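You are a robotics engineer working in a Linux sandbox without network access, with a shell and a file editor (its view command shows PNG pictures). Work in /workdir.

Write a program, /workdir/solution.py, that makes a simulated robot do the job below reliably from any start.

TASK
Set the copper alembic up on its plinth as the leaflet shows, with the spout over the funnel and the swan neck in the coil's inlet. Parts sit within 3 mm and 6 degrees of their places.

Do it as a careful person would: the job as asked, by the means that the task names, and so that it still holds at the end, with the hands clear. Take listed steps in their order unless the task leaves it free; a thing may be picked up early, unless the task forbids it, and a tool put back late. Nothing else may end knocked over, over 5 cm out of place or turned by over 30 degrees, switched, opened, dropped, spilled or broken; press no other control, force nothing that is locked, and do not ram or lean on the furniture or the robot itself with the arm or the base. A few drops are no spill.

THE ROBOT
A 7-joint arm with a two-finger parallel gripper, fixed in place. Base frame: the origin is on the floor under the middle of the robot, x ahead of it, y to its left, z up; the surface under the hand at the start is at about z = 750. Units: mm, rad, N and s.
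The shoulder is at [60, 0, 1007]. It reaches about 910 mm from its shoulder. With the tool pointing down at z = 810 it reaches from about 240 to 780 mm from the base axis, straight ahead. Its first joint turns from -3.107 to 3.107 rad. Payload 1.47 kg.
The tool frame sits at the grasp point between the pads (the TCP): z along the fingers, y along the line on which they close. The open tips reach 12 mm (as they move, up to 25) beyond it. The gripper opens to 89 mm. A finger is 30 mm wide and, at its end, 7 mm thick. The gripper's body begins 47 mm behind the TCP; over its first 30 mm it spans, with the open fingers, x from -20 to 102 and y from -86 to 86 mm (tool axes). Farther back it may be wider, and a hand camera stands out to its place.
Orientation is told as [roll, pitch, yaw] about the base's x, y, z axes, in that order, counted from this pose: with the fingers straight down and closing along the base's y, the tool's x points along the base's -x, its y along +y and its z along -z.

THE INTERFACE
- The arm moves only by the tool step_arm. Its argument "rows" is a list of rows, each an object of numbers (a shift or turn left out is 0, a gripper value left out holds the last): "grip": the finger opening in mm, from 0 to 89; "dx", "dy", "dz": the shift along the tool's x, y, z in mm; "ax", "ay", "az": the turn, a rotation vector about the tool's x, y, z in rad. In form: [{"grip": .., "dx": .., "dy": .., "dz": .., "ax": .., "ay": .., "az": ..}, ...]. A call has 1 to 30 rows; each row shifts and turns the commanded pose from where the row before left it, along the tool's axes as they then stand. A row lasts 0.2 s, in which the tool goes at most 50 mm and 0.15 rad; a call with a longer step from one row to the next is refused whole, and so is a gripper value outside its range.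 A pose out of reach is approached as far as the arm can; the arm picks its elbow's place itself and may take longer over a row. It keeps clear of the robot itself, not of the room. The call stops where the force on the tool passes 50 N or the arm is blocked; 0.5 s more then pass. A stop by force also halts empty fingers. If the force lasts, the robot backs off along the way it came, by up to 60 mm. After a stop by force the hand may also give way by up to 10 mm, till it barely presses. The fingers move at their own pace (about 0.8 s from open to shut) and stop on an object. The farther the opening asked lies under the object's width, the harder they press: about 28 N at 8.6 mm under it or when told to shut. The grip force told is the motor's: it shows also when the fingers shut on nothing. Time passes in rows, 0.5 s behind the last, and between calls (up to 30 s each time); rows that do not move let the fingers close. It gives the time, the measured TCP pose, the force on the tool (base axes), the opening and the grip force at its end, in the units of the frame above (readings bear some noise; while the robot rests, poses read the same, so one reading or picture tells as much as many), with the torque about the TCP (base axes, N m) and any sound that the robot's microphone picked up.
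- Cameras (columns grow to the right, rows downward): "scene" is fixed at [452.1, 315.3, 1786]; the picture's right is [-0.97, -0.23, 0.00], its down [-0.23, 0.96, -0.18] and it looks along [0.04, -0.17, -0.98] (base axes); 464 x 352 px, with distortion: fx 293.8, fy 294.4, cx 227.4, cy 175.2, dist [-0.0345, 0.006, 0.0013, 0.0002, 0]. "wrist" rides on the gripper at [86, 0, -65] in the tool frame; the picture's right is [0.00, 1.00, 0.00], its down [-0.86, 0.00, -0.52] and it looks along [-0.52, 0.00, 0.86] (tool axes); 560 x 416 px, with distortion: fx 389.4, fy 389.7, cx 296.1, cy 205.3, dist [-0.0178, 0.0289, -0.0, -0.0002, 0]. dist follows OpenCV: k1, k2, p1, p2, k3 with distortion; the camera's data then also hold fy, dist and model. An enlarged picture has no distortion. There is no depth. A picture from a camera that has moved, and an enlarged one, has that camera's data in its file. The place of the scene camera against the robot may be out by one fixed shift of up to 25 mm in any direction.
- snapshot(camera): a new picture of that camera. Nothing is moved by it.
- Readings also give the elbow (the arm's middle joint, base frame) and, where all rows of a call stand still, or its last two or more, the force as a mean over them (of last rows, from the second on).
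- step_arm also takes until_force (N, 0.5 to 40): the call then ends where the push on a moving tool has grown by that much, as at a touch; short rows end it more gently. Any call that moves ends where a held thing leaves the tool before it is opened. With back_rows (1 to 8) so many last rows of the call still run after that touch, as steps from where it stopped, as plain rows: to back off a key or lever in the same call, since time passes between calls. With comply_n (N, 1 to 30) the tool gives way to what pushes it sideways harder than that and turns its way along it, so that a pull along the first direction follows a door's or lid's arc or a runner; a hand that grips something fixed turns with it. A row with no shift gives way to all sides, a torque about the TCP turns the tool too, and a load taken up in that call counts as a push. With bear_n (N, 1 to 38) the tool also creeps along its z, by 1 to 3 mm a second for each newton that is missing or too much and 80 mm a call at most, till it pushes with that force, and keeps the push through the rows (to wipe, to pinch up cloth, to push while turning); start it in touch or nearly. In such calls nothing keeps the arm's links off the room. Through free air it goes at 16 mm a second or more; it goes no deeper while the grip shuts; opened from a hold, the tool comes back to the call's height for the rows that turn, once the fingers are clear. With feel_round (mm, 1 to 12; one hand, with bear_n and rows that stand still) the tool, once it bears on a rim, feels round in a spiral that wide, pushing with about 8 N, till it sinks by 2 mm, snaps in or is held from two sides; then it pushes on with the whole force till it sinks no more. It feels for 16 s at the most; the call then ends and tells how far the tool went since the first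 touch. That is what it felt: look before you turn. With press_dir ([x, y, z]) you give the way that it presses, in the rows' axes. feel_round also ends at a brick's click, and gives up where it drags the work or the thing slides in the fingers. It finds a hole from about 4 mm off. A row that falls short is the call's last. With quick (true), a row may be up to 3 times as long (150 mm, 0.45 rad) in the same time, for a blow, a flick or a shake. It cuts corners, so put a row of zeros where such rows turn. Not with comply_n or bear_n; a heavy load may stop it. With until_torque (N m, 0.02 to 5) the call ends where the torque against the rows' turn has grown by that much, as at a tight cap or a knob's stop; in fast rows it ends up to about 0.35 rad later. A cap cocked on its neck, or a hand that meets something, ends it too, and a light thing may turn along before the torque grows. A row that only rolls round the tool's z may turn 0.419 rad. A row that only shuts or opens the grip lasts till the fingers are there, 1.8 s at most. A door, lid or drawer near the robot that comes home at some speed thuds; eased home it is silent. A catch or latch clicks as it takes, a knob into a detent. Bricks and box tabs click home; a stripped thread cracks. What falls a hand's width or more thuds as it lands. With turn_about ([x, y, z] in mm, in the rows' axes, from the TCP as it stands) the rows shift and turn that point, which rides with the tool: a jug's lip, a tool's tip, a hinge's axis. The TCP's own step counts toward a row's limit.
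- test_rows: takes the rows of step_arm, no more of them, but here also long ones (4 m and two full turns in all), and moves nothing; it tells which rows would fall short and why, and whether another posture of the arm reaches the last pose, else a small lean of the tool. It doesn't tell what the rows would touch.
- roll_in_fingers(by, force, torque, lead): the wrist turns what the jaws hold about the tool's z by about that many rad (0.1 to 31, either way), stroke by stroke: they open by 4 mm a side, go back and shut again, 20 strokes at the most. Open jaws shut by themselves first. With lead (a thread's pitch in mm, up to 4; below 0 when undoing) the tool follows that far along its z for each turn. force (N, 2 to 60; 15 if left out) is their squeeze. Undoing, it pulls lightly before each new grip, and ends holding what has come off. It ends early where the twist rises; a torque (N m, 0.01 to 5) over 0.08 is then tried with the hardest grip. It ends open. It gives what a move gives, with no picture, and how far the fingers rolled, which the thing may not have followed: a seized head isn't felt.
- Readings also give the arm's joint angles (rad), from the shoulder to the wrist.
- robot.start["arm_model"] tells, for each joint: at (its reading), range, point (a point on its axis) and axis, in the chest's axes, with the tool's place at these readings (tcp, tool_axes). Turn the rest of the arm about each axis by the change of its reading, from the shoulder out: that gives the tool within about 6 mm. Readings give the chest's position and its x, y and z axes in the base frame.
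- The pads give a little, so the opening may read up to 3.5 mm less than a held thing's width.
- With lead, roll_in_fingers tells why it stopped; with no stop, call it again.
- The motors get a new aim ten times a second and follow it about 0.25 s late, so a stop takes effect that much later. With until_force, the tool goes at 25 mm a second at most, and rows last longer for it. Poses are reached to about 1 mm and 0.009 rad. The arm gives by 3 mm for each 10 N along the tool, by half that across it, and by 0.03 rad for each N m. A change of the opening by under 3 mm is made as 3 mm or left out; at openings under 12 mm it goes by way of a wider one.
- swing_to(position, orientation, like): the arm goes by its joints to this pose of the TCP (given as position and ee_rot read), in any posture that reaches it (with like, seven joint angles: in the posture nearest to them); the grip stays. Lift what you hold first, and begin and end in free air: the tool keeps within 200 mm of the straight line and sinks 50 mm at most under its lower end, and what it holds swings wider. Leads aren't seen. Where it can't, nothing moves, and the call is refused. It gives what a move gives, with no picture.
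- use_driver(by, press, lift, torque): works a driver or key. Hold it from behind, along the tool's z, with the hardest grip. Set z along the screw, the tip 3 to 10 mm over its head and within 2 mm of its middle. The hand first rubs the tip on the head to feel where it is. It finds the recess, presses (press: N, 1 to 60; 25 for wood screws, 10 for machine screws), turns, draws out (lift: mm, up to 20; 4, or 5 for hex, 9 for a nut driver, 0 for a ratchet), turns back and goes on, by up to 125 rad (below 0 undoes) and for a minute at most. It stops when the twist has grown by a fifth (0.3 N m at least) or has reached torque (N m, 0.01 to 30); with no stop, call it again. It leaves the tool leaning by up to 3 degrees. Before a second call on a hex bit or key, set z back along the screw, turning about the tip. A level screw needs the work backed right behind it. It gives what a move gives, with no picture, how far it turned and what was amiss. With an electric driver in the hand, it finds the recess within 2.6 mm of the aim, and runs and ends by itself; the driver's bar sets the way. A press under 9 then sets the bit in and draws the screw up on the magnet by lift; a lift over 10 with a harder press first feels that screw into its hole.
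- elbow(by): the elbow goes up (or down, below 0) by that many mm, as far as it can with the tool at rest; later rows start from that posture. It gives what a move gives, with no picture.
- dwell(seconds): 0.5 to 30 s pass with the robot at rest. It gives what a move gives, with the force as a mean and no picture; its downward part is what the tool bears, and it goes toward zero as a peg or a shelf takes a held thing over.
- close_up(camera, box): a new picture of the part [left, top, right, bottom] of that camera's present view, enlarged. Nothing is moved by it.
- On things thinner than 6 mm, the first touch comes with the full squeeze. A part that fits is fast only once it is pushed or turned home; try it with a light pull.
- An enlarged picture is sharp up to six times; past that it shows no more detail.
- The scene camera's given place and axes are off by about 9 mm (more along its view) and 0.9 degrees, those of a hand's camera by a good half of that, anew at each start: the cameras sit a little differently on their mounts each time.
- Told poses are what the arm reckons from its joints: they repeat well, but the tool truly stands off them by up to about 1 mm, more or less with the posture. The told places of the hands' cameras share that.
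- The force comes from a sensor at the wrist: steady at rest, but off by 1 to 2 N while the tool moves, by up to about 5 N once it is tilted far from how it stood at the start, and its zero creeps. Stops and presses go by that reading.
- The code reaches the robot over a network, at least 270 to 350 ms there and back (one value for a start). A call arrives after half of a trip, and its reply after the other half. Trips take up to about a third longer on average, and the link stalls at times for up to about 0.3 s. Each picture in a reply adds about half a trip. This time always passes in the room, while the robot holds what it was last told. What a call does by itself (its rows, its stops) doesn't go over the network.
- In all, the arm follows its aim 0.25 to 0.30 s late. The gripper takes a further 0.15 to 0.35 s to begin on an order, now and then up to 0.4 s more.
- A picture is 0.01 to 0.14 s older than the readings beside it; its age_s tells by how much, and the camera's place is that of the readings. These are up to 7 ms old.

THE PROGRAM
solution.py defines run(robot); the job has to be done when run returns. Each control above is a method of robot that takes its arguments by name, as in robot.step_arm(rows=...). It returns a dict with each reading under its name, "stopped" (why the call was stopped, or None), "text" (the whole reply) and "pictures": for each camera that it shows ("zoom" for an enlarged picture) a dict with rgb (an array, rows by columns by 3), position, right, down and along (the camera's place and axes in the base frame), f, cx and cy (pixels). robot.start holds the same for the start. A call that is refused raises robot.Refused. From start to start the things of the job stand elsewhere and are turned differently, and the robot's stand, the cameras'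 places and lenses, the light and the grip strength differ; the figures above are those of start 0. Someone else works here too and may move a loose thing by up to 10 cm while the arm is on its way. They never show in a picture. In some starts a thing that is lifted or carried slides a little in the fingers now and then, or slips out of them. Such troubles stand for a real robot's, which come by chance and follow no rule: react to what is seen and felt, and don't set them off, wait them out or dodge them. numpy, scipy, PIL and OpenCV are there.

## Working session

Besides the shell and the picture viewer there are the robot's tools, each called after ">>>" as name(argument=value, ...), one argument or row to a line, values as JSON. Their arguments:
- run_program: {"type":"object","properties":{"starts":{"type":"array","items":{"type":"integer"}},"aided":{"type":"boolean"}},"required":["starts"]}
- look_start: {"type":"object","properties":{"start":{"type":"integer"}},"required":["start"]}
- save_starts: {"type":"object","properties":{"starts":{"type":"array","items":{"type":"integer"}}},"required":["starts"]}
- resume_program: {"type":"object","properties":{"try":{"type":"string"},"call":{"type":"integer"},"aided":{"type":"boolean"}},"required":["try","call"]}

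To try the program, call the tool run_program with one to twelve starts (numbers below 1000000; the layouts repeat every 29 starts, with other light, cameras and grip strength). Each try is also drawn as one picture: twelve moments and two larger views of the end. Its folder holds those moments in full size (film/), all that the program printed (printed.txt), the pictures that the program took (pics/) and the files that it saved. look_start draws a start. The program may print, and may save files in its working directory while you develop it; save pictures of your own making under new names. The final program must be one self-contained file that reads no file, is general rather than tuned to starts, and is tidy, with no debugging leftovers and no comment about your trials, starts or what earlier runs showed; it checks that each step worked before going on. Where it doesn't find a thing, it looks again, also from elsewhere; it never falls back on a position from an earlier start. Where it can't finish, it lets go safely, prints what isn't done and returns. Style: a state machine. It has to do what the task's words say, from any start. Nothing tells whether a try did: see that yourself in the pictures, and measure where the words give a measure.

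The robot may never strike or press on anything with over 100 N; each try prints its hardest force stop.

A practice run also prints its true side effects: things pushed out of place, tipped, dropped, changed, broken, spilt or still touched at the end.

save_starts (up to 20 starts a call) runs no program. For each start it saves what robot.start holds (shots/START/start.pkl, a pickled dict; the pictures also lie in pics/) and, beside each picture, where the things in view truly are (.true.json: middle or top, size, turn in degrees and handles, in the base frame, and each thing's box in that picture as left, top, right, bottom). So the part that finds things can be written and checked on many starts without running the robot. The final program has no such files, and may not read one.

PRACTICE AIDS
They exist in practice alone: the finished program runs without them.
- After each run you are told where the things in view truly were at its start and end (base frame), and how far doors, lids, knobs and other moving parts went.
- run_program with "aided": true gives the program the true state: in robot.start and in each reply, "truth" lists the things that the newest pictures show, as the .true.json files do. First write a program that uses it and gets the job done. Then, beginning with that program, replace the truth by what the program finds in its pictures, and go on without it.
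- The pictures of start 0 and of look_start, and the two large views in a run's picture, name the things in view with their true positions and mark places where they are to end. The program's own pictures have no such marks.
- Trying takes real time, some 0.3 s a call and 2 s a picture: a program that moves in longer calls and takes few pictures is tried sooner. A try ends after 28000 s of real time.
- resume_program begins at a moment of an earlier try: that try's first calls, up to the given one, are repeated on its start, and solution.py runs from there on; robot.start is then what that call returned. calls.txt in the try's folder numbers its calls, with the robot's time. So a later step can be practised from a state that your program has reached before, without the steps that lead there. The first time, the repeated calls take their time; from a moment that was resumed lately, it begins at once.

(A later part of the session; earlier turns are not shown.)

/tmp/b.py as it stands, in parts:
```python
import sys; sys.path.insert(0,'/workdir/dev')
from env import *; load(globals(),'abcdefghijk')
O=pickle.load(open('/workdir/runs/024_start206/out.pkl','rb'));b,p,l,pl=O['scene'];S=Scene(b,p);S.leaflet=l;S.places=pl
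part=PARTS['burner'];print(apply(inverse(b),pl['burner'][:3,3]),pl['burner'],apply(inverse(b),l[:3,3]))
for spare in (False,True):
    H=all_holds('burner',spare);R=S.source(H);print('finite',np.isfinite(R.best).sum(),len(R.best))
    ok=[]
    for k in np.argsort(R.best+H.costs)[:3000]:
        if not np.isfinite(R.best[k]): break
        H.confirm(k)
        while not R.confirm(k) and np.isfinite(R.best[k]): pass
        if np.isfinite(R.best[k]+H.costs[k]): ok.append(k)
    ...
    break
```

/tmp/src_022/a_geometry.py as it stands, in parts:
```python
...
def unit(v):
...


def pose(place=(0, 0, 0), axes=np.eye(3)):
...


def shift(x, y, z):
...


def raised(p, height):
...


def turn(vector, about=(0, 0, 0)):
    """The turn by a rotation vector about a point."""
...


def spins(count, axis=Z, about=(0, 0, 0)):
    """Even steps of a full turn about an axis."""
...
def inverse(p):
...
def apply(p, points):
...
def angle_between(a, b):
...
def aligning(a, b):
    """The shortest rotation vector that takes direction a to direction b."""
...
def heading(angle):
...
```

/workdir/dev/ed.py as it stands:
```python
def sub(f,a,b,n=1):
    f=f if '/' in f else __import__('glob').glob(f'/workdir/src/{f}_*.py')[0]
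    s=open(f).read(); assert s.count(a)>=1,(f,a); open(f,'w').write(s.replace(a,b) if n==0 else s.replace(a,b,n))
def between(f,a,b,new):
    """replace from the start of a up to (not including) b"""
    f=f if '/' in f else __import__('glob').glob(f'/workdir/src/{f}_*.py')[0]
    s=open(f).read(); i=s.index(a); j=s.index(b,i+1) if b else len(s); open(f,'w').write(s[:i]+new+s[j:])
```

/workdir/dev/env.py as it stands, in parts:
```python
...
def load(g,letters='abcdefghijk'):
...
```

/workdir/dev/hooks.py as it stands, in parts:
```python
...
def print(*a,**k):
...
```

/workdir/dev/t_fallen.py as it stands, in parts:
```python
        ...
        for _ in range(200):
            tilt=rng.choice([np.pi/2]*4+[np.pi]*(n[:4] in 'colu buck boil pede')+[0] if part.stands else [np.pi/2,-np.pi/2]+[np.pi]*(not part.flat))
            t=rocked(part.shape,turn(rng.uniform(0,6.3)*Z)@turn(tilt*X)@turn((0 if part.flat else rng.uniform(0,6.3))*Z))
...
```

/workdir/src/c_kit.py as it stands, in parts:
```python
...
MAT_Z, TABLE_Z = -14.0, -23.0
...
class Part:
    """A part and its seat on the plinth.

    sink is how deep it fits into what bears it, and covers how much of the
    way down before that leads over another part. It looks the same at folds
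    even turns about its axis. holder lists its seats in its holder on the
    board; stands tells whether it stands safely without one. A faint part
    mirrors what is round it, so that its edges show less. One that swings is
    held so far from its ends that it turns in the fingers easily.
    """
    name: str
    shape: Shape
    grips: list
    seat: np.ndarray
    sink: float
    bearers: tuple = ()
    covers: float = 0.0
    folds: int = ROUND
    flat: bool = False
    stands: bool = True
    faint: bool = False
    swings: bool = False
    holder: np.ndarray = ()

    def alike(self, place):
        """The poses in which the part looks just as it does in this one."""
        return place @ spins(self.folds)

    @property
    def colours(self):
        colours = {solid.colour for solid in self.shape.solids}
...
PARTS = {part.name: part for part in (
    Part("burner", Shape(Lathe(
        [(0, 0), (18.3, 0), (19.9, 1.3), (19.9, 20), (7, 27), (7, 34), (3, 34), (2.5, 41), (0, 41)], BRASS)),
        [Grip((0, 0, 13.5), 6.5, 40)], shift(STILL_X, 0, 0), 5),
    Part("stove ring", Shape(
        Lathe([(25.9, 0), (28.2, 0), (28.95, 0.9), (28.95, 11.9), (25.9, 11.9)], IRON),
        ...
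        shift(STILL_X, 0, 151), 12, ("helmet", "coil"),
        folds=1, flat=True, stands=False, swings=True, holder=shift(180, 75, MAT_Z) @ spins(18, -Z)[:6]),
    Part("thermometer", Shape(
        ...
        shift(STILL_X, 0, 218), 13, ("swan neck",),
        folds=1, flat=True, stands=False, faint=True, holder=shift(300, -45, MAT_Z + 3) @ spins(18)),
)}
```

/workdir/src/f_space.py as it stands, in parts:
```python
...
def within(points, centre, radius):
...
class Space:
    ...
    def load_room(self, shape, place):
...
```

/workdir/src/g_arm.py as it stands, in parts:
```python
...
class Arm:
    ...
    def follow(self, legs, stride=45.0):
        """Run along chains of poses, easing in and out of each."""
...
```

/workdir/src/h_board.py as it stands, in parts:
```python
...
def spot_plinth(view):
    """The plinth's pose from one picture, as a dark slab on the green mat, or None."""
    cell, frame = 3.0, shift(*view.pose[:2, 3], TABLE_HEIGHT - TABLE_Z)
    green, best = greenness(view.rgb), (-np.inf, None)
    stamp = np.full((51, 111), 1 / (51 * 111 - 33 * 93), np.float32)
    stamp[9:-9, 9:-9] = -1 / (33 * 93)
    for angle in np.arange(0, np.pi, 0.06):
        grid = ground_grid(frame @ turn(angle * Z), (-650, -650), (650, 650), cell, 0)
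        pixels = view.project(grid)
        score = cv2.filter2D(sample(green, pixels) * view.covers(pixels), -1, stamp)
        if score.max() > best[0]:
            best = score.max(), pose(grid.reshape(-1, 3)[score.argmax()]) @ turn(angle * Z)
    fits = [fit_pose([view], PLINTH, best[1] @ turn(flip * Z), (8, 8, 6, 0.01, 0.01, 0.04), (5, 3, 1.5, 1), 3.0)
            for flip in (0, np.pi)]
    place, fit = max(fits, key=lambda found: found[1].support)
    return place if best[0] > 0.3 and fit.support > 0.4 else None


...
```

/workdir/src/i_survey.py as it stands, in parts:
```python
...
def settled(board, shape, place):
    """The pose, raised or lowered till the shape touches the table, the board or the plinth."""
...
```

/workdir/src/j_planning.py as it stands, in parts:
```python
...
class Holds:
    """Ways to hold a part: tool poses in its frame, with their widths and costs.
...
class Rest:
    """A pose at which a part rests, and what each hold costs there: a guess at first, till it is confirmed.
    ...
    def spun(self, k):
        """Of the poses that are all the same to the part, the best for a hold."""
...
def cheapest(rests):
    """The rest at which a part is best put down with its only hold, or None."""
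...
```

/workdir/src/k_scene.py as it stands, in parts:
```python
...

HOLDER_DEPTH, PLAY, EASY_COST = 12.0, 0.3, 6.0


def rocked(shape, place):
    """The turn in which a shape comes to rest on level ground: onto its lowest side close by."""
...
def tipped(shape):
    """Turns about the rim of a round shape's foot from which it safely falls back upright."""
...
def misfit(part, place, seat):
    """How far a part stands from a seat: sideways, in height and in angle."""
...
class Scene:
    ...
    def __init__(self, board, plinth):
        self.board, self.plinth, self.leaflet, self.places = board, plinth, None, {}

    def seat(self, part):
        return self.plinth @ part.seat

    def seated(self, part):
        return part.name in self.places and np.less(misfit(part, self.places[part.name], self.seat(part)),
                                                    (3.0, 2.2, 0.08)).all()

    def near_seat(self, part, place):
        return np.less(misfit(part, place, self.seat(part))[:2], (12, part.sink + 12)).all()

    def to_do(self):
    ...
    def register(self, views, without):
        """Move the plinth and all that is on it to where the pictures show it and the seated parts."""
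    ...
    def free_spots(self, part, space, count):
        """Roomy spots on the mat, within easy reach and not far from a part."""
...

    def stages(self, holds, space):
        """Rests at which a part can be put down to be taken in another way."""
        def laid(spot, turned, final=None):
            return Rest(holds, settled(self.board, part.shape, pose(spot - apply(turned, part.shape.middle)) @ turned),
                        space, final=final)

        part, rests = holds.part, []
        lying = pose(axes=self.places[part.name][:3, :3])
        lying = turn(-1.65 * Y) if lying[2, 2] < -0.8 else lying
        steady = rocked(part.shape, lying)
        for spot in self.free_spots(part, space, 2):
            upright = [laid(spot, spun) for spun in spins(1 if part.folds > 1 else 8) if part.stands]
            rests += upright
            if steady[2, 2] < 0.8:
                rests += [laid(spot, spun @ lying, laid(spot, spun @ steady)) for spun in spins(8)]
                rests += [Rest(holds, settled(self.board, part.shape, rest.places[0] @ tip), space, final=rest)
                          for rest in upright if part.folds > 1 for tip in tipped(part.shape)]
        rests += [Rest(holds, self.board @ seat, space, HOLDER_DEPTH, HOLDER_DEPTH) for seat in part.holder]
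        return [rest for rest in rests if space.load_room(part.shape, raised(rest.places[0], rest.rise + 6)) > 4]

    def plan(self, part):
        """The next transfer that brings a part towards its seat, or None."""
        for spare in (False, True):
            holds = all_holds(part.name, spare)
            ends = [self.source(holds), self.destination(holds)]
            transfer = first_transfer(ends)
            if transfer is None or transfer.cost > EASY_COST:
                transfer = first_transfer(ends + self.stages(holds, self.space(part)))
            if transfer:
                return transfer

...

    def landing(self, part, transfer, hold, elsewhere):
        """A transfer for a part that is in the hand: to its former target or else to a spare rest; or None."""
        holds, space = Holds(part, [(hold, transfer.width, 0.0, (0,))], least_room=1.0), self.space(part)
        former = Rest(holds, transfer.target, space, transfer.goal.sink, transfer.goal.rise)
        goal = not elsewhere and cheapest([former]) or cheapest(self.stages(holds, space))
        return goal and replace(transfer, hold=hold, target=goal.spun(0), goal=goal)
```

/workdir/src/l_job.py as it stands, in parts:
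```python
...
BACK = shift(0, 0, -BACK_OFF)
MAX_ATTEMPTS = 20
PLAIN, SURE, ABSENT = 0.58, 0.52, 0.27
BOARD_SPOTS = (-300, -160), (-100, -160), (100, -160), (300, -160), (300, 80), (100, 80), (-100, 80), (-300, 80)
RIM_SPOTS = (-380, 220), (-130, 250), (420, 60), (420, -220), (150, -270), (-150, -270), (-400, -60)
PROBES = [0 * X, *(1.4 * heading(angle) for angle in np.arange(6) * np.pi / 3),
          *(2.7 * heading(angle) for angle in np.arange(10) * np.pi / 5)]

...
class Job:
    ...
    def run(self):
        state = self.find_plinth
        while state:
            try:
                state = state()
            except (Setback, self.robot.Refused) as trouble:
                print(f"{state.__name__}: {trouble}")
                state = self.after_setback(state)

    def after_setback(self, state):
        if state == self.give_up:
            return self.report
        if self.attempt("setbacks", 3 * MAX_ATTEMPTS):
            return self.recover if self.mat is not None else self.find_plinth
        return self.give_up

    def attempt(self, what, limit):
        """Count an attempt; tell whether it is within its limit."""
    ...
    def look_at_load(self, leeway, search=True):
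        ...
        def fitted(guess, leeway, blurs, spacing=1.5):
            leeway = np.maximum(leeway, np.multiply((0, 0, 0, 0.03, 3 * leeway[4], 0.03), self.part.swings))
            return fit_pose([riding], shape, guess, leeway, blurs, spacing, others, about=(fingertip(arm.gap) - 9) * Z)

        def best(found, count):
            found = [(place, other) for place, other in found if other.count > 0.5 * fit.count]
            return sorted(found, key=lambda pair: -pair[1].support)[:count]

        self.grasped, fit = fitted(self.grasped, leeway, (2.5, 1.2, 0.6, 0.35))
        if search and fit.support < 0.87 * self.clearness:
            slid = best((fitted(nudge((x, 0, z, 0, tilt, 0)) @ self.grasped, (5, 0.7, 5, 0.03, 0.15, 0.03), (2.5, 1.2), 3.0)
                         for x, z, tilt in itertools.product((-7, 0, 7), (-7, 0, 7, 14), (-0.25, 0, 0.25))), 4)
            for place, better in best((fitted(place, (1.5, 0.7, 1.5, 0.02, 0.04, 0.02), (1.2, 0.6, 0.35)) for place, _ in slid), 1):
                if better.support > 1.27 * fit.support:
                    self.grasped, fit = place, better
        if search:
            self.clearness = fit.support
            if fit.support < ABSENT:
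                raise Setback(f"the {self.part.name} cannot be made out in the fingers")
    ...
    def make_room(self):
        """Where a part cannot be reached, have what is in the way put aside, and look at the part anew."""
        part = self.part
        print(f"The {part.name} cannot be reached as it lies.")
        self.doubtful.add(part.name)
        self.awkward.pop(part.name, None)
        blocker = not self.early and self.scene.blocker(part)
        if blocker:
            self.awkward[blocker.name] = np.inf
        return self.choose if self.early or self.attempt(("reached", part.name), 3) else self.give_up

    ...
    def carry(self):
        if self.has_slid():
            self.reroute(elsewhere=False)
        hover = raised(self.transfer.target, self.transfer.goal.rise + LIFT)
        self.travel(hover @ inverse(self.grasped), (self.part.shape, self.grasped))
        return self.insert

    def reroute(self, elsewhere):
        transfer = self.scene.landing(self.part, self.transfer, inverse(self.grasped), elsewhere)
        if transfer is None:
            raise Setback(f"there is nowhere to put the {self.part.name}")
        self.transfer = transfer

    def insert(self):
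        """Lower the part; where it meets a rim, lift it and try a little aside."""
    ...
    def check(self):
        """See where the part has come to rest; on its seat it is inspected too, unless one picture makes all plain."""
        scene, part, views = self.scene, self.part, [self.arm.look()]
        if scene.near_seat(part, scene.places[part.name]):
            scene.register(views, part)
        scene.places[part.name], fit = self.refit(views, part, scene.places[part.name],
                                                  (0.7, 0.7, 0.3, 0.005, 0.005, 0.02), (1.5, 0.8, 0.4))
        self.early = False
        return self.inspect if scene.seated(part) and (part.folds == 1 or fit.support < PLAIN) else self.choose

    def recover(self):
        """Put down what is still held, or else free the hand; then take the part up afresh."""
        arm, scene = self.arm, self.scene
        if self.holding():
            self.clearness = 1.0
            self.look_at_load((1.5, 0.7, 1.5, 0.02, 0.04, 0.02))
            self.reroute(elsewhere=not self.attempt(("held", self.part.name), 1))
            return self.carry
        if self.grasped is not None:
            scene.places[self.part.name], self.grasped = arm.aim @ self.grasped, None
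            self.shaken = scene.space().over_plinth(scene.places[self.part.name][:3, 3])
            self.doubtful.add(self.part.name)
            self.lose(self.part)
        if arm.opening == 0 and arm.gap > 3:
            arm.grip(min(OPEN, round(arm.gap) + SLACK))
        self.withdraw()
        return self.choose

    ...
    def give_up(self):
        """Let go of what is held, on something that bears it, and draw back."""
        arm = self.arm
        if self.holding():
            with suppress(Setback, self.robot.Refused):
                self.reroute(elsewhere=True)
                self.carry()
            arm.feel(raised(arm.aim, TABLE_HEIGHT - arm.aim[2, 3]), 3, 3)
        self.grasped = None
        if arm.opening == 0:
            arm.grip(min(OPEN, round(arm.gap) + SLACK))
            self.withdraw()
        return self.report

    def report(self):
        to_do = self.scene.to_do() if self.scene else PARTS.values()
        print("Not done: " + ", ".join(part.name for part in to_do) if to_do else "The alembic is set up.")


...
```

```bash
cd /workdir; for d in runs/02[34]_start*; do echo $d $(grep END $d/log.txt); done
cat > /tmp/e1.py <<'EOF'
import sys; sys.path.insert(0,'/workdir/dev')
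from ed import *
sub('h','best[0] > 0.3 and','best[0] > 0.2 and')
# part play
sub('c','''One that swings is
    held so far from its ends that it turns in the fingers easily.''','''play tells how far
    it turns in the fingers unawares, about the tool's axes.''')
sub('c','    swings: bool = False\n','    play: tuple = (0, 0, 0)\n')
sub('c','swings=True,','play=(0.03, 0.05, 0.03),')
sub('c','faint=True, holder=shift(300, -45, MAT_Z + 3) @ spins(18)),','faint=True, play=(0.04, 0, 0.04),\n        holder=shift(300, -45, MAT_Z + 3) @ spins(18)),')
sub('l','''            leeway = np.maximum(leeway, np.multiply((0, 0, 0, 0.03, 3 * leeway[4], 0.03), self.part.swings))
''','''            leeway = np.maximum(leeway, (0, 0, 0, *self.part.play))
''')
sub('l','''        if search and fit.support < 0.87 * self.clearness:
''','''        if search and any(self.part.play):
            grip = self.part.grips[0]
            for place, better in best((fitted(self.grasped @ turn(roll * unit(grip.line), grip.middle), leeway, (1.2, 0.6, 0.35))
                                       for roll in (-0.25, -0.13, 0.13, 0.25)), 1):
                if better.support > 1.06 * fit.support:
                    self.grasped, fit = place, better
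        if search and fit.support < 0.87 * self.clearness:
''')
# caps
sub('l','MAX_ATTEMPTS = 20\n','MAX_ATTEMPTS, MAX_SETBACKS, TIME_LIMIT = 20, 8, 3000.0\n')
sub('l','''PROBES = [0 * X, *(1.4 * heading(angle) for angle in np.arange(6) * np.pi / 3),
          *(2.7 * heading(angle) for angle in np.arange(10) * np.pi / 5)]''','''PROBES = [0 * X, *(reach * heading(first + k * np.pi / 3) for reach, first in ((1.4, 0), (2.5, np.pi / 6)) for k in range(6))]''')
sub('l','''                state = self.after_setback(state)

''','''                state = self.after_setback(state)
            if self.arm.reading["time_s"] > TIME_LIMIT and state not in (self.report, None):
                state = self.give_up

''')
sub('l','if self.attempt("setbacks", 3 * MAX_ATTEMPTS):','if self.attempt(("setbacks", self.part and self.part.name), MAX_SETBACKS):')
# fallback levels
sub('l','self.reroute(elsewhere=False)','self.reroute(FORMER)')
sub('l','''    def reroute(self, elsewhere):
        transfer = self.scene.landing(self.part, self.transfer, inverse(self.grasped), elsewhere)''','''    def reroute(self, resort):
        transfer = self.scene.landing(self.part, self.transfer, inverse(self.grasped), resort)''')
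sub('l','''            self.reroute(elsewhere=not self.attempt(("held", self.part.name), 1))
''','''            self.reroute(min(FORMER + self.attempts["held"], ANYHOW))
            self.attempts["held"] += 1
''')
sub('l','self.reroute(elsewhere=True)','self.reroute(ANYHOW)')
sub('l','''        self.awkward.pop(part.name, None)
        arm.follow(''','''        self.awkward.pop(part.name, None)
        self.attempts["held"] = 0
        arm.follow(''')
sub('k','HOLDER_DEPTH, PLAY, EASY_COST = 12.0, 0.3, 6.0\n','HOLDER_DEPTH, PLAY, EASY_COST = 12.0, 0.3, 6.0\nSEAT_LIMITS = np.array([3.0, 2.2, 0.08])\nFORMER, STAGE, ANYHOW = range(3)\n')
between('k','    def landing(',None,'''    def landing(self, part, transfer, hold, resort):
        """A transfer for a part that is in the hand, or None.

        From a given resort on, it tries the former target, then the stages, and at last the bare mat.
        """
        holds, space = Holds(part, [(hold, transfer.width, 0.0, (0,))], least_room=1.0), self.space(part)
        former = Rest(holds, transfer.target, space, transfer.goal.sink, transfer.goal.rise)
        goal = (resort <= FORMER and cheapest([former]) or resort <= STAGE and cheapest(self.stages(holds, space))
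                or cheapest(self.stages(holds, space, anyhow=True)))
        return goal and replace(transfer, hold=hold, target=goal.spun(0), goal=goal)
''')
between('k','    def stages(','    def plan(','''    def stages(self, holds, space, anyhow=False):
        """Rests at which a part can be put down to be taken in another way; anyhow: on the mat, even if it topples."""
        def laid(spot, turned, final=None):
            return Rest(holds, settled(self.board, part.shape, pose(spot - apply(turned, part.shape.middle)) @ turned),
                        space, final=final)

        part, rests = holds.part, []
        now = pose(axes=self.places[part.name][:3, :3])
        sides = [(lying, steady) for lying, apt in ((now, now[2, 2] > -0.8), (turn(-1.65 * Y), now[2, 2] < -0.3))
                 if apt and (steady := rocked(part.shape, lying))[2, 2] < 0.8]
        for spot in self.free_spots(part, space, 2):
            upright = [laid(spot, spun) for spun in spins(1 if part.folds > 1 else 8) if part.stands or anyhow]
            rests += upright
            rests += [laid(spot, spun @ lying, laid(spot, spun @ steady)) for lying, steady in sides for spun in spins(8)]
            rests += [Rest(holds, settled(self.board, part.shape, rest.places[0] @ tip), space, final=rest)
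                      for rest in upright if sides and part.folds > 1 for tip in tipped(part.shape)]
        rests += [Rest(holds, self.board @ seat, space, HOLDER_DEPTH, HOLDER_DEPTH) for seat in part.holder if not anyhow]
        return [rest for rest in rests if space.load_room(part.shape, raised(rest.places[0], rest.rise + 6)) > 4]

''')
# lenience
sub('k','''self.places = board, plinth, None, {}
''','''self.places = board, plinth, None, {}
        self.seatings = Counter()
''')
between('k','    def seated(','    def near_seat','''    def within(self, part, lenience):
        return part.name in self.places and (misfit(part, self.places[part.name], self.seat(part)) < lenience * SEAT_LIMITS).all()

    def seated(self, part):
        """Whether a part is on its seat, or so nearly that taking it up again would not help."""
        return (self.within(part, 1.5 if self.seatings[part.name] > 1 else 1) or self.within(part, 3)
                and any(part.name in other.bearers and self.within(other, 2) for other in PARTS.values()))

''')
sub('l','''        if scene.near_seat(part, scene.places[part.name]):
            scene.register(views, part)
        scene.places[part.name], fit''','''        if scene.near_seat(part, scene.places[part.name]):
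            scene.seatings[part.name] += 1
            scene.register(views, part)
        scene.places[part.name], fit''')
sub('l','''        to_do = self.scene.to_do() if self.scene else PARTS.values()
        print("Not done: " + ", ".join(part.name for part in to_do) if to_do else "The alembic is set up.")''','''        amiss = [name for name, part in PARTS.items() if not (self.scene and self.scene.within(part, 1))]
        print("Not on its seat: " + ", ".join(amiss) if amiss else "The alembic is set up.")''')
EOF
python /tmp/e1.py && python /tmp/b.py; cat dev/env.py dev/build.py
```

```text
runs/023_start206
runs/023_start208 965.6 #515 END cpu 279
runs/023_start210 1154.3 #543 END cpu 311
runs/023_start213 1110.2 #550 END cpu 282
runs/023_start214 871.4 #433 END cpu 255
runs/023_start216 1107.0 #564 END cpu 286
runs/023_start219
runs/023_start230 1413.8 #724 END cpu 382
runs/024_start206 229.9 #103 END cpu 110 rss 277
runs/024_start207 930.5 #486 END cpu 160 rss 277
runs/024_start216 871.1 #448 END cpu 157 rss 276
runs/024_start219 861.6 #453 END cpu 145 rss 277
runs/024_start220 837.7 #438 END cpu 146 rss 277
runs/024_start223 823.5 #428 END cpu 149 rss 275
runs/024_start224 2213.1 #1246 END cpu 370 rss 276
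runs/024_start225 54.9 #27 END cpu 15 rss 139
runs/024_start227 10382.2 #7713 END cpu 351 rss 566
runs/024_start231 1029.8 #533 END cpu 179 rss 276
[-15.35 159.19   4.03] [[ -0.8    0.36   0.48 762.88]
 [  0.6    0.52   0.61  15.62]
 [ -0.03   0.77  -0.63 776.61]
 [  0.     0.     0.     1.  ]] [196.65 173.88 -23.  ]
finite 308 1018
106 [(140, 16), (130, 13), (120, 28), (140, 16), (120, 17), (140, 16), (140, 16), (130, 13), (130, 25), (130, 13), (120, 28), (140, 16), (140, 16), (140, 16), (130, 25), (120, 17), (130, 13), (130, 13), (150, 23), (150, 23), (140, 16), (130, 13), (150, 23), (150, 23), (180, 51), (150, 23), (170, 41), (150, 23), (160, 32), (160, 32), (150, 23), (160, 32), (160, 32), (160, 32), (160, 32), (150, 23), (150, 23), (140, 16), (140, 16), (110, 34)]
50 [(np.float64(1.0), np.float64(1.0), np.int64(0)), (np.float64(-0.63), np.float64(-0.64), np.int64(88)), (np.float64(-0.63), np.float64(-0.64), np.int64(106)), (np.float64(-0.63), np.float64(-0.64), np.int64(106)), (np.float64(-0.63), np.float64(-0.64), np.int64(97)), (np.float64(-0.63), np.float64(-0.64), np.int64(97)), (np.float64(-0.63), np.float64(-0.64), np.int64(106)), (np.float64(-0.63), np.float64(-0.64), np.int64(106)), (np.float64(-0.63), np.float64(-0.64), np.int64(95)), (np.float64(-0.08), np.float64(-0.64), np.int64(43)), (np.float64(-0.08), np.float64(-0.64), np.int64(31)), (np.float64(-0.08), np.float64(-0.64), np.int64(58)), (np.float64(-0.08), np.float64(-0.64), np.int64(61)), (np.float64(-0.08), np.float64(-0.64), np.int64(52)), (np.float64(-0.08), np.float64(-0.64), np.int64(27)), (np.float64(-0.08), np.float64(-0.64), np.int64(61)), (np.float64(-0.08), np.float64(-0.64), np.int64(61)), (np.float64(0.89), np.float64(1.0), np.int64(0)), (np.float64(0.89), np.float64(1.0), np.int64(0)),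 (np.float64(0.89), np.float64(1.0), np.int64(0)), (np.float64(0.89), np.float64(1.0), np.int64(0)), (np.float64(0.89), np.float64(1.0), np.int64(0)), (np.float64(0.89), np.float64(1.0), np.int64(0)), (np.float64(0.89), np.float64(1.0), np.int64(0)), (np.float64(0.89), np.float64(1.0), np.int64(0)), (np.float64(1.0), np.float64(1.0), np.int64(0)), (np.float64(-0.63), np.float64(-0.64), np.int64(106)), (np.float64(-0.63), np.float64(-0.64), np.int64(106)), (np.float64(-0.63), np.float64(-0.64), np.int64(106)), (np.float64(-0.63), np.float64(-0.64), np.int64(103)), (np.float64(-0.63), np.float64(-0.64), np.int64(106)), (np.float64(-0.63), np.float64(-0.64), np.int64(106)), (np.float64(-0.63), np.float64(-0.64), np.int64(106)), (np.float64(-0.63), np.float64(-0.64), np.int64(70)), (np.float64(-0.08), np.float64(-0.64), np.int64(40)), (np.float64(-0.08), np.float64(-0.64), np.int64(61)), (np.float64(-0.08), np.float64(-0.64), np.int64(61)), (np.float64(-0.08), np.float64(-0.64), np.int64(58)), (np.float64(-0.08), np.float64(-0.64), np.int64(16)), (np.float64(-0.08), np.float64(-0.64), np.int64(58)), (np.float64(-0.08), np.float64(-0.64), np.int64(61)), (np.float64(-0.08), np.float64(-0.64), np.int64(61)), (np.float64(0.89), np.float64(1.0), np.int64(0)), (np.float64(0.89), np.float64(1.0), np.int64(0)), (np.float64(0.89), np.float64(1.0), np.int64(0)), (np.float64(0.89), np.float64(1.0), np.int64(0)), (np.float64(0.89), np.float64(1.0), np.int64(0)), (np.float64(0.89), np.float64(1.0), np.int64(0)), (np.float64(0.89), np.float64(1.0), np.int64(0)), (np.float64(0.89), np.float64(1.0), np.int64(0))]
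import sys,glob,pickle,json,os,time
sys.path.insert(0,'/workdir/dev')
from sheet import sheet
def load(g,letters='abcdefghijk'):
    for f in sorted(glob.glob('/workdir/src/*.py')):
        if os.path.basename(f)[0] in letters: exec(compile(open(f).read(),f,'exec'),g)
    g['np'].set_printoptions(precision=2,suppress=True,linewidth=220)
    exec(open('/workdir/dev/tools.py').read(),g)
import sys,glob,os
letters=sys.argv[1];out='\n\n'.join(open(f).read() for f in sorted(glob.glob('/workdir/src/*.py')) if os.path.basename(f)[0] in letters)
for f in sys.argv[2:]: out+='\n\n'+open(f).read()
open('/workdir/solution.py','w').write(out)
```

```bash
cd /workdir; cat > /tmp/e2.py <<'EOF'
import sys; sys.path.insert(0,'/workdir/dev')
from ed import *
between('k','def rocked(','def tipped(','''def rocked(shape, place):
    """The turn in which a shape comes to rest on level ground, rocking on while its middle sinks."""
    skin, turned = shape.fine_skin - shape.skin.mean(0), pose(axes=place[:3, :3])
    corners = skin[ConvexHull(skin).vertices]
    for step in (0.06, 0.02, 0.005):
        rocks = np.array([np.eye(4), *(turn(step * spun[:3, 0]) for spun in spins(24))])
        while k := np.argmax((corners @ (rocks @ turned)[:, 2, :3].T).min(0) + 0.6 * step * (np.arange(25) == 0)):
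            turned = rocks[k] @ turned
    return turned


''')
EOF
cp src/k_scene.py /tmp/k_old.py; python /tmp/e2.py; cat > /tmp/r.py <<'EOF'
import sys; sys.path.insert(0,'/workdir/dev')
from env import *; load(globals(),'abcdefghijk')
def old(shape, place):
    sides = ConvexHull(apply(pose(axes=place[:3, :3]), shape.fine_skin - shape.skin.mean(0))).equations
    down = sides[np.argmax(sides[:, 3] - 1000 * np.maximum(0, sides[:, 2] + 0.8)), :3]
    return turn(aligning(down, -Z)) @ pose(axes=place[:3, :3])
for n,p in PARTS.items():
    t0=time.time()
    f=lambda r:[int(round(np.degrees(angle_between(r(p.shape,turn(np.radians(a)*X)@turn(.3*Z*(not p.flat)))[:3,2],Z)))) for a in (10,30,50,60,70,80,90,95,100,110,120,130,150,170)]
    print(n[:4],f(rocked),f"{time.time()-t0:.2f}");print('    ',f(old))
EOF
python /tmp/r.py
```

```text
burn [0, 0, 0, 90, 90, 90, 90, 90, 90, 130, 130, 130, 130, 130] 0.05
     [0, 0, 38, 90, 90, 90, 90, 130, 130, 130, 130, 130, 130, 180]
stov [0, 0, 90, 90, 90, 90, 90, 90, 90, 90, 90, 90, 180, 180] 0.07
     [0, 0, 51, 90, 90, 90, 90, 90, 90, 90, 90, 90, 180, 180]
boil [0, 0, 0, 0, 77, 119, 119, 119, 119, 119, 119, 119, 180, 180] 0.16
     [0, 0, 29, 29, 97, 97, 119, 119, 119, 119, 119, 119, 180, 180]
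colu [0, 0, 90, 90, 90, 90, 90, 90, 90, 90, 90, 90, 180, 180] 0.06
     [0, 0, 58, 90, 90, 90, 90, 90, 90, 90, 90, 136, 180, 180]
siev [0, 0, 0, 106, 106, 106, 106, 106, 106, 106, 106, 106, 106, 106] 0.05
     [0, 0, 48, 90, 106, 106, 106, 106, 106, 106, 106, 106, 133, 134]
helm [0, 0, 62, 62, 62, 83, 109, 109, 109, 109, 122, 122, 122, 180] 0.10
     [0, 0, 84, 84, 84, 109, 122, 122, 122, 122, 122, 122, 122, 180]
pede [0, 86, 86, 86, 86, 86, 86, 86, 86, 86, 86, 86, 180, 180] 0.06
     [47, 49, 86, 86, 86, 86, 86, 86, 86, 86, 86, 90, 180, 180]
phia [0, 0, 90, 90, 90, 90, 90, 90, 90, 90, 90, 90, 90, 180] 0.05
     [0, 0, 40, 90, 90, 90, 90, 90, 90, 90, 90, 111, 128, 136]
funn [64, 64, 64, 64, 64, 64, 64, 64, 64, 64, 64, 180, 180, 180] 0.04
     [0, 64, 64, 64, 64, 64, 64, 64, 64, 90, 90, 90, 180, 180]
buck [0, 0, 89, 89, 89, 89, 89, 89, 89, 89, 89, 89, 180, 180] 0.07
     [0, 0, 29, 89, 89, 89, 89, 89, 89, 89, 89, 131, 180, 180]
coil [0, 0, 91, 91, 91, 91, 91, 91, 91, 91, 91, 91, 91, 91] 0.06
     [0, 0, 36, 91, 91, 91, 91, 91, 91, 91, 91, 116, 117, 133]
swan [90, 90, 90, 90, 90, 90, 90, 90, 90, 90, 90, 90, 90, 90] 0.04
     [45, 65, 85, 90, 90, 90, 90, 90, 90, 90, 90, 96, 113, 134]
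ther [90, 90, 90, 90, 90, 90, 90, 90, 90, 90, 90, 90, 90, 178] 0.04
     [0, 61, 77, 90, 90, 90, 90, 90, 90, 90, 90, 96, 158, 148]
```

```bash
cd /workdir; sed -i 's/tilt=rng.choice(\[np.pi\/2\]\*4+/tilt=rng.choice([np.pi\/2]*3+[2.2]*2+/' dev/t_fallen.py; (timeout 550 python dev/t_fallen.py 5 8 burn helm boil phia > /tmp/f5.txt 2>&1 &) ; timeout 560 python dev/t_plan.py 6 14 12 26 15 2>&1 | cut -c1-260; cat /tmp/f5.txt
```

```text
6 605 38s [19s {'helm': 9.2, 'ther': 10.6}]|burn 4.7 w40 10>30|helm 9.2 w57 13>17 mat|helm 4.5 w57 29>80|ther 10.6 w28 29>60 holder|ther 4.1 w28 0>0
14 604 43s [20s {'helm': 9.5, 'ther': 10.9}]|siev 4.5 w12 10>10|helm 9.5 w57 26>26 mat|helm 4.6 w57 42>80|ther 10.9 w28 21>70 holder|ther 4.1 w28 0>0
12 603 33s [11s {'ther': 16.3}]|burn 4.5 w40 10>10|siev 4.7 w12 20>20|funn 5.1 w32 2>70|ther 16.3 w28 2>2 mat|ther 10.1 w28 30>60 holder|ther 4.1 w28 0>0
26 603 25s [12s {'colu': 8.8, 'ther': 11.2}]|burn 4.6 w40 10>10|colu 8.8 w49 30>30 mat|siev 4.7 w12 13>30|ther 11.2 w28 32>70 holder|ther 4.1 w28 0>0
15 704 21s [10s {'helm': 6.2, 'ther': 10.2}]|siev 4.6 w12 10>10|helm 6.2 w18 70>70|ther 10.2 w28 29>60 holder|ther 4.3 w28 10>10
ok   burn L19 x603 [-200.  -15.] z-14 tilt130 3s 10.6 w40 11>25|5.5 w40 20>70
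ok   burn L3 x604 [-134.  106.] z-14 tilt90 0s 6.0 w40 22>70
ok   burn L26 x603 [  36. -171.] z-14 tilt0 3s 4.5 w40 10>10
ok   burn L5 x553 [-263.  -51.] z-14 tilt130 6s 10.4 w40 30>16|5.5 w40 20>70
ok   burn L19 x603 [-310.  -17.] z-14 tilt130 3s 10.5 w40 6>35|5.5 w40 20>70
ok   burn L13 x553 [-236. -115.] z-14 tilt90 7s 9.4 w40 10>10|5.4 w40 20>70
ok   burn L28 x654 [-66. -67.] z-14 tilt130 3s 10.6 w40 27>15|5.4 w40 20>70
ok   burn L24 x703 [-135.  -93.] z-14 tilt90 2s 9.8 w40 6>6|5.4 w40 21>70
FAIL boil L9 x603 [-247.   62.] z-14 tilt180 4s NONE no hold
ok   boil L20 x554 [-277.  -36.] z-14 tilt0 0s 3.5 w49 0>0
FAIL boil L6 x605 [-205.   61.] z-14 tilt180 7s NONE no hold
FAIL boil L1 x554 [-290.  -29.] z-14 tilt180 5s NONE no hold
ok   boil L27 x391 [-178.  -82.] z-14 tilt119 2s 10.2 w49 22>84|3.6 w49 10>10
ok   boil L24 x703 [-210. -116.] z-14 tilt119 0s 5.0 w49 29>90
FAIL boil L14 x604 [-299.  -14.] z-14 tilt180 3s NONE no hold
ok   boil L2 x752 [-205.   94.] z-14 tilt119 1s 10.7 w49 32>29|5.0 w49 39>80
ok   helm L11 x553 [-196.    4.] z-14 tilt122 2s 4.7 w57 32>90
ok   helm L23 x462 [-182.   80.] z-14 tilt122 2s 6.3 w57 44>90
ok   helm L10 x603 [-224.   90.] z-14 tilt109 0s 4.7 w57 21>90
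ok   helm L14 x604 [-193.  123.] z-14 tilt0 0s 3.8 w57 10>10
ok   helm L11 x553 [-210.  -77.] z-14 tilt109 0s 4.9 w57 25>90
ok   helm L19 x603 [-226.   75.] z-14 tilt109 0s 4.6 w57 24>90
ok   helm L13 x553 [-282.   34.] z-14 tilt122 1s 4.8 w57 34>90
ok   helm L21 x653 [-264.   77.] z-14 tilt0 0s 3.8 w57 10>10
ok   phia L11 x553 [ 158. -232.] z-23 tilt90 1s 6.9 w17 15>80
ok   phia L21 x653 [   9. -153.] z-14 tilt0 1s 3.8 w32 10>10
ok   phia L13 x553 [ 22. -78.] z-14 tilt90 0s 5.9 w17 11>80
ok   phia L8 x604 [   7. -131.] z-14 tilt90 3s 9.4 w32 6>6|5.0 w32 21>70
ok   phia L2 x752 [  58. -157.] z-14 tilt90 0s 4.9 w32 20>70
FAIL phia L16 x653 [ 12. -37.] z-0 tilt90 12s NONE no hold
ok   phia L0 x653 [108. -40.] z-0 tilt90 2s 9.2 w32 2>2|4.8 w32 10>80
ok   phia L8 x604 [-49. -81.] z-14 tilt90 3s 10.0 w32 6>6|5.1 w32 21>70
```

```bash
cd /workdir; python dev/build.py abcdefghijkl dev/hooks.py; python -c "import solution"
```

```text
(no output)
```

>>> run_program(
  starts=[224,225,227,206,232,235],
  aided=true,
)

```text
start 224: the program ran to its end; ended at 839 s after 439 calls; force stops 0; side effects: none; picture: runs/026_start224/film.png
truly, at the start (base frame, mm): spirit burner middle [635.0, 432.0, 776.0], turned -82.0 degrees; stove ring middle [560.0, 447.0, 781.0], turned -26.0 degrees; copper boiler middle [583.0, 323.0, 792.0], turned 5.0 degrees; copper column middle [822.0, 168.0, 774.0], turned -61.0 degrees; petal sieve middle [474.0, 114.0, 786.0], turned 19.0 degrees; onion helmet middle [759.0, 283.0, 789.0], turned -147.0 degrees; cooler pedestal middle [480.0, -291.0, 802.0], turned 111.0 degrees; receiver phial middle [570.0, 230.0, 785.0], turned 35.0 degrees; phial funnel middle [567.0, -317.0, 776.0], turned 179.0 degrees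; cooling bucket middle [527.0, -45.0, 790.0], turned 140.0 degrees; cooling coil middle [647.0, -209.0, 796.0], turned 160.0 degrees; swan neck pipe middle [729.0, -198.0, 801.0], turned -90.0 degrees; dial thermometer middle [643.0, -300.0, 765.0], turned -46.0 degrees
truly, at the end (base frame, mm): spirit burner middle [654.0, 140.0, 793.0], turned -83.0 degrees; stove ring middle [654.0, 141.0, 799.0], turned -30.0 degrees; copper boiler middle [653.0, 141.0, 853.0], turned -11.0 degrees; copper column middle [653.0, 141.0, 903.0], turned -15.0 degrees; onion helmet middle [653.0, 141.0, 949.0], turned -162.0 degrees; cooler pedestal middle [653.0, 0.0, 816.0], turned 141.0 degrees; receiver phial middle [654.0, -57.0, 799.0], turned -70.0 degrees; phial funnel middle [654.0, -58.0, 830.0], turned 133.0 degrees; cooling bucket middle [654.0, -16.0, 885.0], turned -90.0 degrees; cooling coil middle [654.0, 1.0, 899.0], turned -91.0 degrees; swan neck pipe middle [653.0, 73.0, 965.0], turned -90.0 degrees; dial thermometer middle [653.0, 141.0, 1012.0], turned -90.0 degrees; alembic kit board middle [606.0, 50.0, 783.0], turned -90.0 degrees; walnut plinth middle [654.0, 50.0, 769.0], turned -90.0 degrees
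The alembic is set up.

start 225: the program ran to its end; ended at 1298 s after 814 calls; force stops 0; side effects: none; picture: runs/026_start225/film.png
truly, at the start (base frame, mm): spirit burner middle [444.0, 57.0, 779.0], turned -101.0 degrees; stove ring middle [747.0, 186.0, 785.0], turned -137.0 degrees; copper boiler middle [639.0, 185.0, 792.0], turned -90.0 degrees; copper column middle [581.0, 302.0, 774.0], turned 162.0 degrees; petal sieve middle [416.0, -43.0, 782.0], turned -22.0 degrees; onion helmet middle [547.0, 177.0, 789.0], turned 69.0 degrees; cooler pedestal middle [565.0, -396.0, 802.0], turned 7.0 degrees; receiver phial middle [659.0, -332.0, 785.0], turned 104.0 degrees; phial funnel middle [508.0, -112.0, 776.0], turned -5.0 degrees; cooling bucket middle [478.0, -399.0, 790.0], turned 106.0 degrees; cooling coil middle [463.0, -278.0, 796.0], turned -33.0 degrees; swan neck pipe middle [728.0, -348.0, 801.0], turned -90.0 degrees; dial thermometer middle [452.0, -173.0, 765.0], turned 124.0 degrees
truly, at the end (base frame, mm): spirit burner middle [653.0, -10.0, 793.0], turned -116.0 degrees; stove ring middle [654.0, -9.0, 799.0], turned -90.0 degrees; copper boiler middle [654.0, -10.0, 853.0], turned -105.0 degrees; copper column middle [654.0, -10.0, 903.0], turned 163.0 degrees; onion helmet middle [655.0, -10.0, 949.0], turned 159.0 degrees; cooler pedestal middle [654.0, -151.0, 816.0], turned 37.0 degrees; receiver phial middle [654.0, -208.0, 799.0], turned 74.0 degrees; phial funnel middle [654.0, -209.0, 830.0], turned -97.0 degrees; cooling bucket middle [655.0, -168.0, 885.0], turned -90.0 degrees; cooling coil middle [655.0, -151.0, 899.0], turned -89.0 degrees; swan neck pipe middle [656.0, -78.0,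 965.0], turned -90.0 degrees; dial thermometer middle [655.0, -10.0, 1012.0], turned -90.0 degrees; alembic kit board middle [606.0, -100.0, 783.0], turned -90.0 degrees; walnut plinth middle [654.0, -100.0, 769.0], turned -90.0 degrees
grasp: things have changed round the phial
insert: the thermometer does not go home
insert: the thermometer does not go home
insert: the thermometer does not go home
The alembic is set up.

start 227: the program ran to its end; ended at 855 s after 422 calls; force stops 0; side effects: none; picture: runs/026_start227/film.png
truly, at the start (base frame, mm): spirit burner middle [470.0, 136.0, 775.0], turned -67.0 degrees; stove ring middle [552.0, 387.0, 785.0], turned 17.0 degrees; copper boiler middle [512.0, 251.0, 792.0], turned 150.0 degrees; copper column middle [568.0, 20.0, 783.0], turned -118.0 degrees; petal sieve middle [469.0, -52.0, 782.0], turned -43.0 degrees; onion helmet middle [582.0, 116.0, 789.0], turned -140.0 degrees; cooler pedestal middle [683.0, -164.0, 802.0], turned -93.0 degrees; receiver phial middle [464.0, -248.0, 776.0], turned 73.0 degrees; phial funnel middle [600.0, -58.0, 776.0], turned 8.0 degrees; cooling bucket middle [713.0, -280.0, 790.0], turned -81.0 degrees; cooling coil middle [575.0, -142.0, 796.0], turned 24.0 degrees; swan neck pipe middle [779.0, -198.0, 801.0], turned -90.0 degrees; dial thermometer middle [814.0, -254.0, 765.0], turned -74.0 degrees; alembic kit board middle [656.0, 50.0, 783.0], turned -90.0 degrees; walnut plinth middle [703.0, 50.0, 769.0], turned -90.0 degrees
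truly, at the end (base frame, mm): copper boiler middle [703.0, 140.0, 853.0], turned 135.0 degrees; copper column middle [704.0, 140.0, 903.0], turned 152.0 degrees; onion helmet middle [703.0, 140.0, 949.0], turned -65.0 degrees; cooler pedestal middle [704.0, 0.0, 816.0], turned -78.0 degrees; receiver phial middle [704.0, -57.0, 799.0], turned 13.0 degrees; phial funnel middle [704.0, -57.0, 830.0], turned -53.0 degrees; cooling bucket middle [704.0, -16.0, 885.0], turned -90.0 degrees; cooling coil middle [703.0, 0.0, 899.0], turned -89.0 degrees; swan neck pipe middle [703.0, 72.0, 965.0], turned -90.0 degrees; dial thermometer middle [703.0, 140.0, 1012.0], turned -90.0 degrees; walnut plinth middle [704.0, 50.0, 769.0], turned -90.0 degrees; alembic kit board middle [656.0, 50.0, 783.0], turned -90.0 degrees
The alembic is set up.

start 206: the program ran to its end; ended at 960 s after 503 calls; force stops 0; side effects: none; picture: runs/026_start206/film.png
truly, at the start (base frame, mm): spirit burner middle [856.0, 120.0, 770.0], turned -178.0 degrees; stove ring middle [422.0, 379.0, 783.0], turned 161.0 degrees; copper boiler middle [580.0, 319.0, 792.0], turned 14.0 degrees; copper column middle [371.0, 37.0, 779.0], turned 40.0 degrees; petal sieve middle [597.0, 218.0, 786.0], turned -121.0 degrees; onion helmet middle [457.0, 145.0, 789.0], turned -115.0 degrees; cooler pedestal middle [612.0, -330.0, 802.0], turned -3.0 degrees; receiver phial middle [408.0, -63.0, 785.0], turned 7.0 degrees; phial funnel middle [370.0, 232.0, 767.0], turned -164.0 degrees; cooling bucket middle [503.0, -235.0, 790.0], turned 174.0 degrees; cooling coil middle [406.0, -186.0, 796.0], turned -144.0 degrees; swan neck pipe middle [678.0, -248.0, 801.0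], turned -90.0 degrees; dial thermometer middle [464.0, -370.0, 765.0], turned -173.0 degrees; alembic kit board middle [556.0, 0.0, 783.0], turned -90.0 degrees; walnut plinth middle [604.0, 0.0, 769.0], turned -90.0 degrees
truly, at the end (base frame, mm): spirit burner middle [603.0, 91.0, 793.0], turned -13.0 degrees; stove ring middle [604.0, 90.0, 799.0], turned 150.0 degrees; copper boiler middle [603.0, 90.0, 853.0], turned 0.0 degrees; copper column middle [604.0, 90.0, 903.0], turned -6.0 degrees; onion helmet middle [604.0, 89.0, 949.0], turned 5.0 degrees; cooler pedestal middle [603.0, -50.0, 816.0], turned 27.0 degrees; receiver phial middle [603.0, -108.0, 799.0], turned -60.0 degrees; phial funnel middle [604.0, -108.0, 830.0], turned 105.0 degrees; cooling bucket middle [604.0, -67.0, 885.0], turned -90.0 degrees; cooling coil middle [603.0, -50.0, 899.0], turned -91.0 degrees; swan neck pipe middle [604.0, 21.0, 965.0], turned -90.0 degrees; dial thermometer middle [604.0, 89.0, 1012.0], turned -90.0 degrees; alembic kit board middle [556.0, 0.0, 783.0], turned -90.0 degrees; walnut plinth middle [604.0, 0.0, 769.0], turned -90.0 degrees; alembic leaflet middle [872.0, -198.0, 883.0], turned -93.0 degrees
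carry: the arm stopped: stopped in row 17: the held thing left the tool; the commanded pose is now the measured one
The thermometer is not where it was.
The alembic is set up.

start 232: the program ran to its end; ended at 923 s after 481 calls; force stops 0; side effects: none; picture: runs/026_start232/film.png
truly, at the start (base frame, mm): spirit burner middle [502.0, 271.0, 779.0], turned -141.0 degrees; stove ring middle [495.0, 378.0, 785.0], turned -161.0 degrees; copper boiler middle [589.0, 300.0, 792.0], turned -2.0 degrees; copper column middle [563.0, 486.0, 779.0], turned -66.0 degrees; petal sieve middle [499.0, 185.0, 786.0], turned 81.0 degrees; onion helmet middle [750.0, 319.0, 789.0], turned 158.0 degrees; cooler pedestal middle [509.0, -113.0, 802.0], turned -76.0 degrees; receiver phial middle [420.0, 154.0, 776.0], turned 125.0 degrees; phial funnel middle [578.0, -298.0, 767.0], turned -9.0 degrees; cooling bucket middle [449.0, 45.0, 790.0], turned -60.0 degrees; cooling coil middle [414.0, -93.0, 791.0], turned 27.0 degrees; swan neck pipe middle [728.0, -148.0, 801.0], turned -90.0 degrees; dial thermometer middle [533.0, -47.0, 765.0], turned 154.0 degrees; alembic kit board middle [606.0, 100.0, 783.0], turned -90.0 degrees; walnut plinth middle [654.0, 100.0, 769.0], turned -90.0 degrees
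truly, at the end (base frame, mm): spirit burner middle [653.0, 190.0, 793.0], turned -156.0 degrees; stove ring middle [654.0, 188.0, 799.0], turned 150.0 degrees; copper boiler middle [654.0, 188.0, 853.0], turned -17.0 degrees; copper column middle [653.0, 189.0, 903.0], turned 127.0 degrees; onion helmet middle [653.0, 189.0, 949.0], turned 143.0 degrees; cooler pedestal middle [653.0, 50.0, 816.0], turned -61.0 degrees; receiver phial middle [653.0, -7.0, 799.0], turned 23.0 degrees; phial funnel middle [654.0, -8.0, 830.0], turned -53.0 degrees; cooling bucket middle [654.0, 33.0, 885.0], turned -90.0 degrees; cooling coil middle [654.0, 50.0, 899.0], turned -90.0 degrees; swan neck pipe middle [653.0, 122.0, 965.0], turned -90.0 degrees; dial thermometer middle [653.0, 190.0, 1012.0], turned -90.0 degrees; alembic kit board middle [606.0, 100.0, 783.0], turned -90.0 degrees; walnut plinth middle [654.0, 100.0, 769.0], turned -90.0 degrees
grasp: things have changed round the stove ring
grasp: the arm stopped: stopped in row 5: the held thing left the tool; the commanded pose is now the measured one
The helmet is not where it was.
The alembic is set up.

start 235: the program ran to its end; ended at 827 s after 438 calls; force stops 0; side effects: none; picture: runs/026_start235/film.png
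truly, at the start (base frame, mm): spirit burner middle [856.0, 120.0, 770.0], turned -178.0 degrees; stove ring middle [422.0, 379.0, 783.0], turned 161.0 degrees; copper boiler middle [580.0, 319.0, 792.0], turned 14.0 degrees; copper column middle [371.0, 38.0, 779.0], turned 40.0 degrees; petal sieve middle [597.0, 218.0, 786.0], turned -121.0 degrees; onion helmet middle [457.0, 145.0, 789.0], turned -115.0 degrees; cooler pedestal middle [612.0, -330.0, 802.0], turned -3.0 degrees; receiver phial middle [408.0, -63.0, 785.0], turned 7.0 degrees; phial funnel middle [370.0, 232.0, 767.0], turned -164.0 degrees; cooling bucket middle [503.0, -235.0, 790.0], turned 174.0 degrees; cooling coil middle [406.0, -186.0, 796.0], turned -144.0 degrees; swan neck pipe middle [679.0, -248.0, 801.0], turned -90.0 degrees; dial thermometer middle [464.0, -370.0, 765.0], turned -173.0 degrees; alembic kit board middle [556.0, 0.0, 783.0], turned -90.0 degrees; walnut plinth middle [603.0, 0.0, 769.0], turned -90.0 degrees
truly, at the end (base frame, mm): spirit burner middle [603.0, 91.0, 793.0], turned -13.0 degrees; stove ring middle [604.0, 91.0, 799.0], turned 150.0 degrees; copper boiler middle [604.0, 90.0, 853.0], turned -1.0 degrees; copper column middle [603.0, 90.0, 903.0], turned -4.0 degrees; onion helmet middle [603.0, 90.0, 949.0], turned 5.0 degrees; cooler pedestal middle [603.0, -50.0, 816.0], turned 28.0 degrees; receiver phial middle [603.0, -107.0, 799.0], turned -53.0 degrees; phial funnel middle [604.0, -107.0, 830.0], turned 90.0 degrees; cooling bucket middle [603.0, -68.0, 885.0], turned -90.0 degrees; cooling coil middle [603.0, -50.0, 899.0], turned -89.0 degrees; swan neck pipe middle [603.0, 22.0, 965.0], turned -90.0 degrees; dial thermometer middle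 [604.0, 89.0, 1012.0], turned -89.0 degrees; alembic kit board middle [556.0, 0.0, 783.0], turned -90.0 degrees; walnut plinth middle [604.0, 0.0, 769.0], turned -90.0 degrees; alembic leaflet middle [872.0, -197.0, 883.0], turned -92.0 degrees
The alembic is set up.
```

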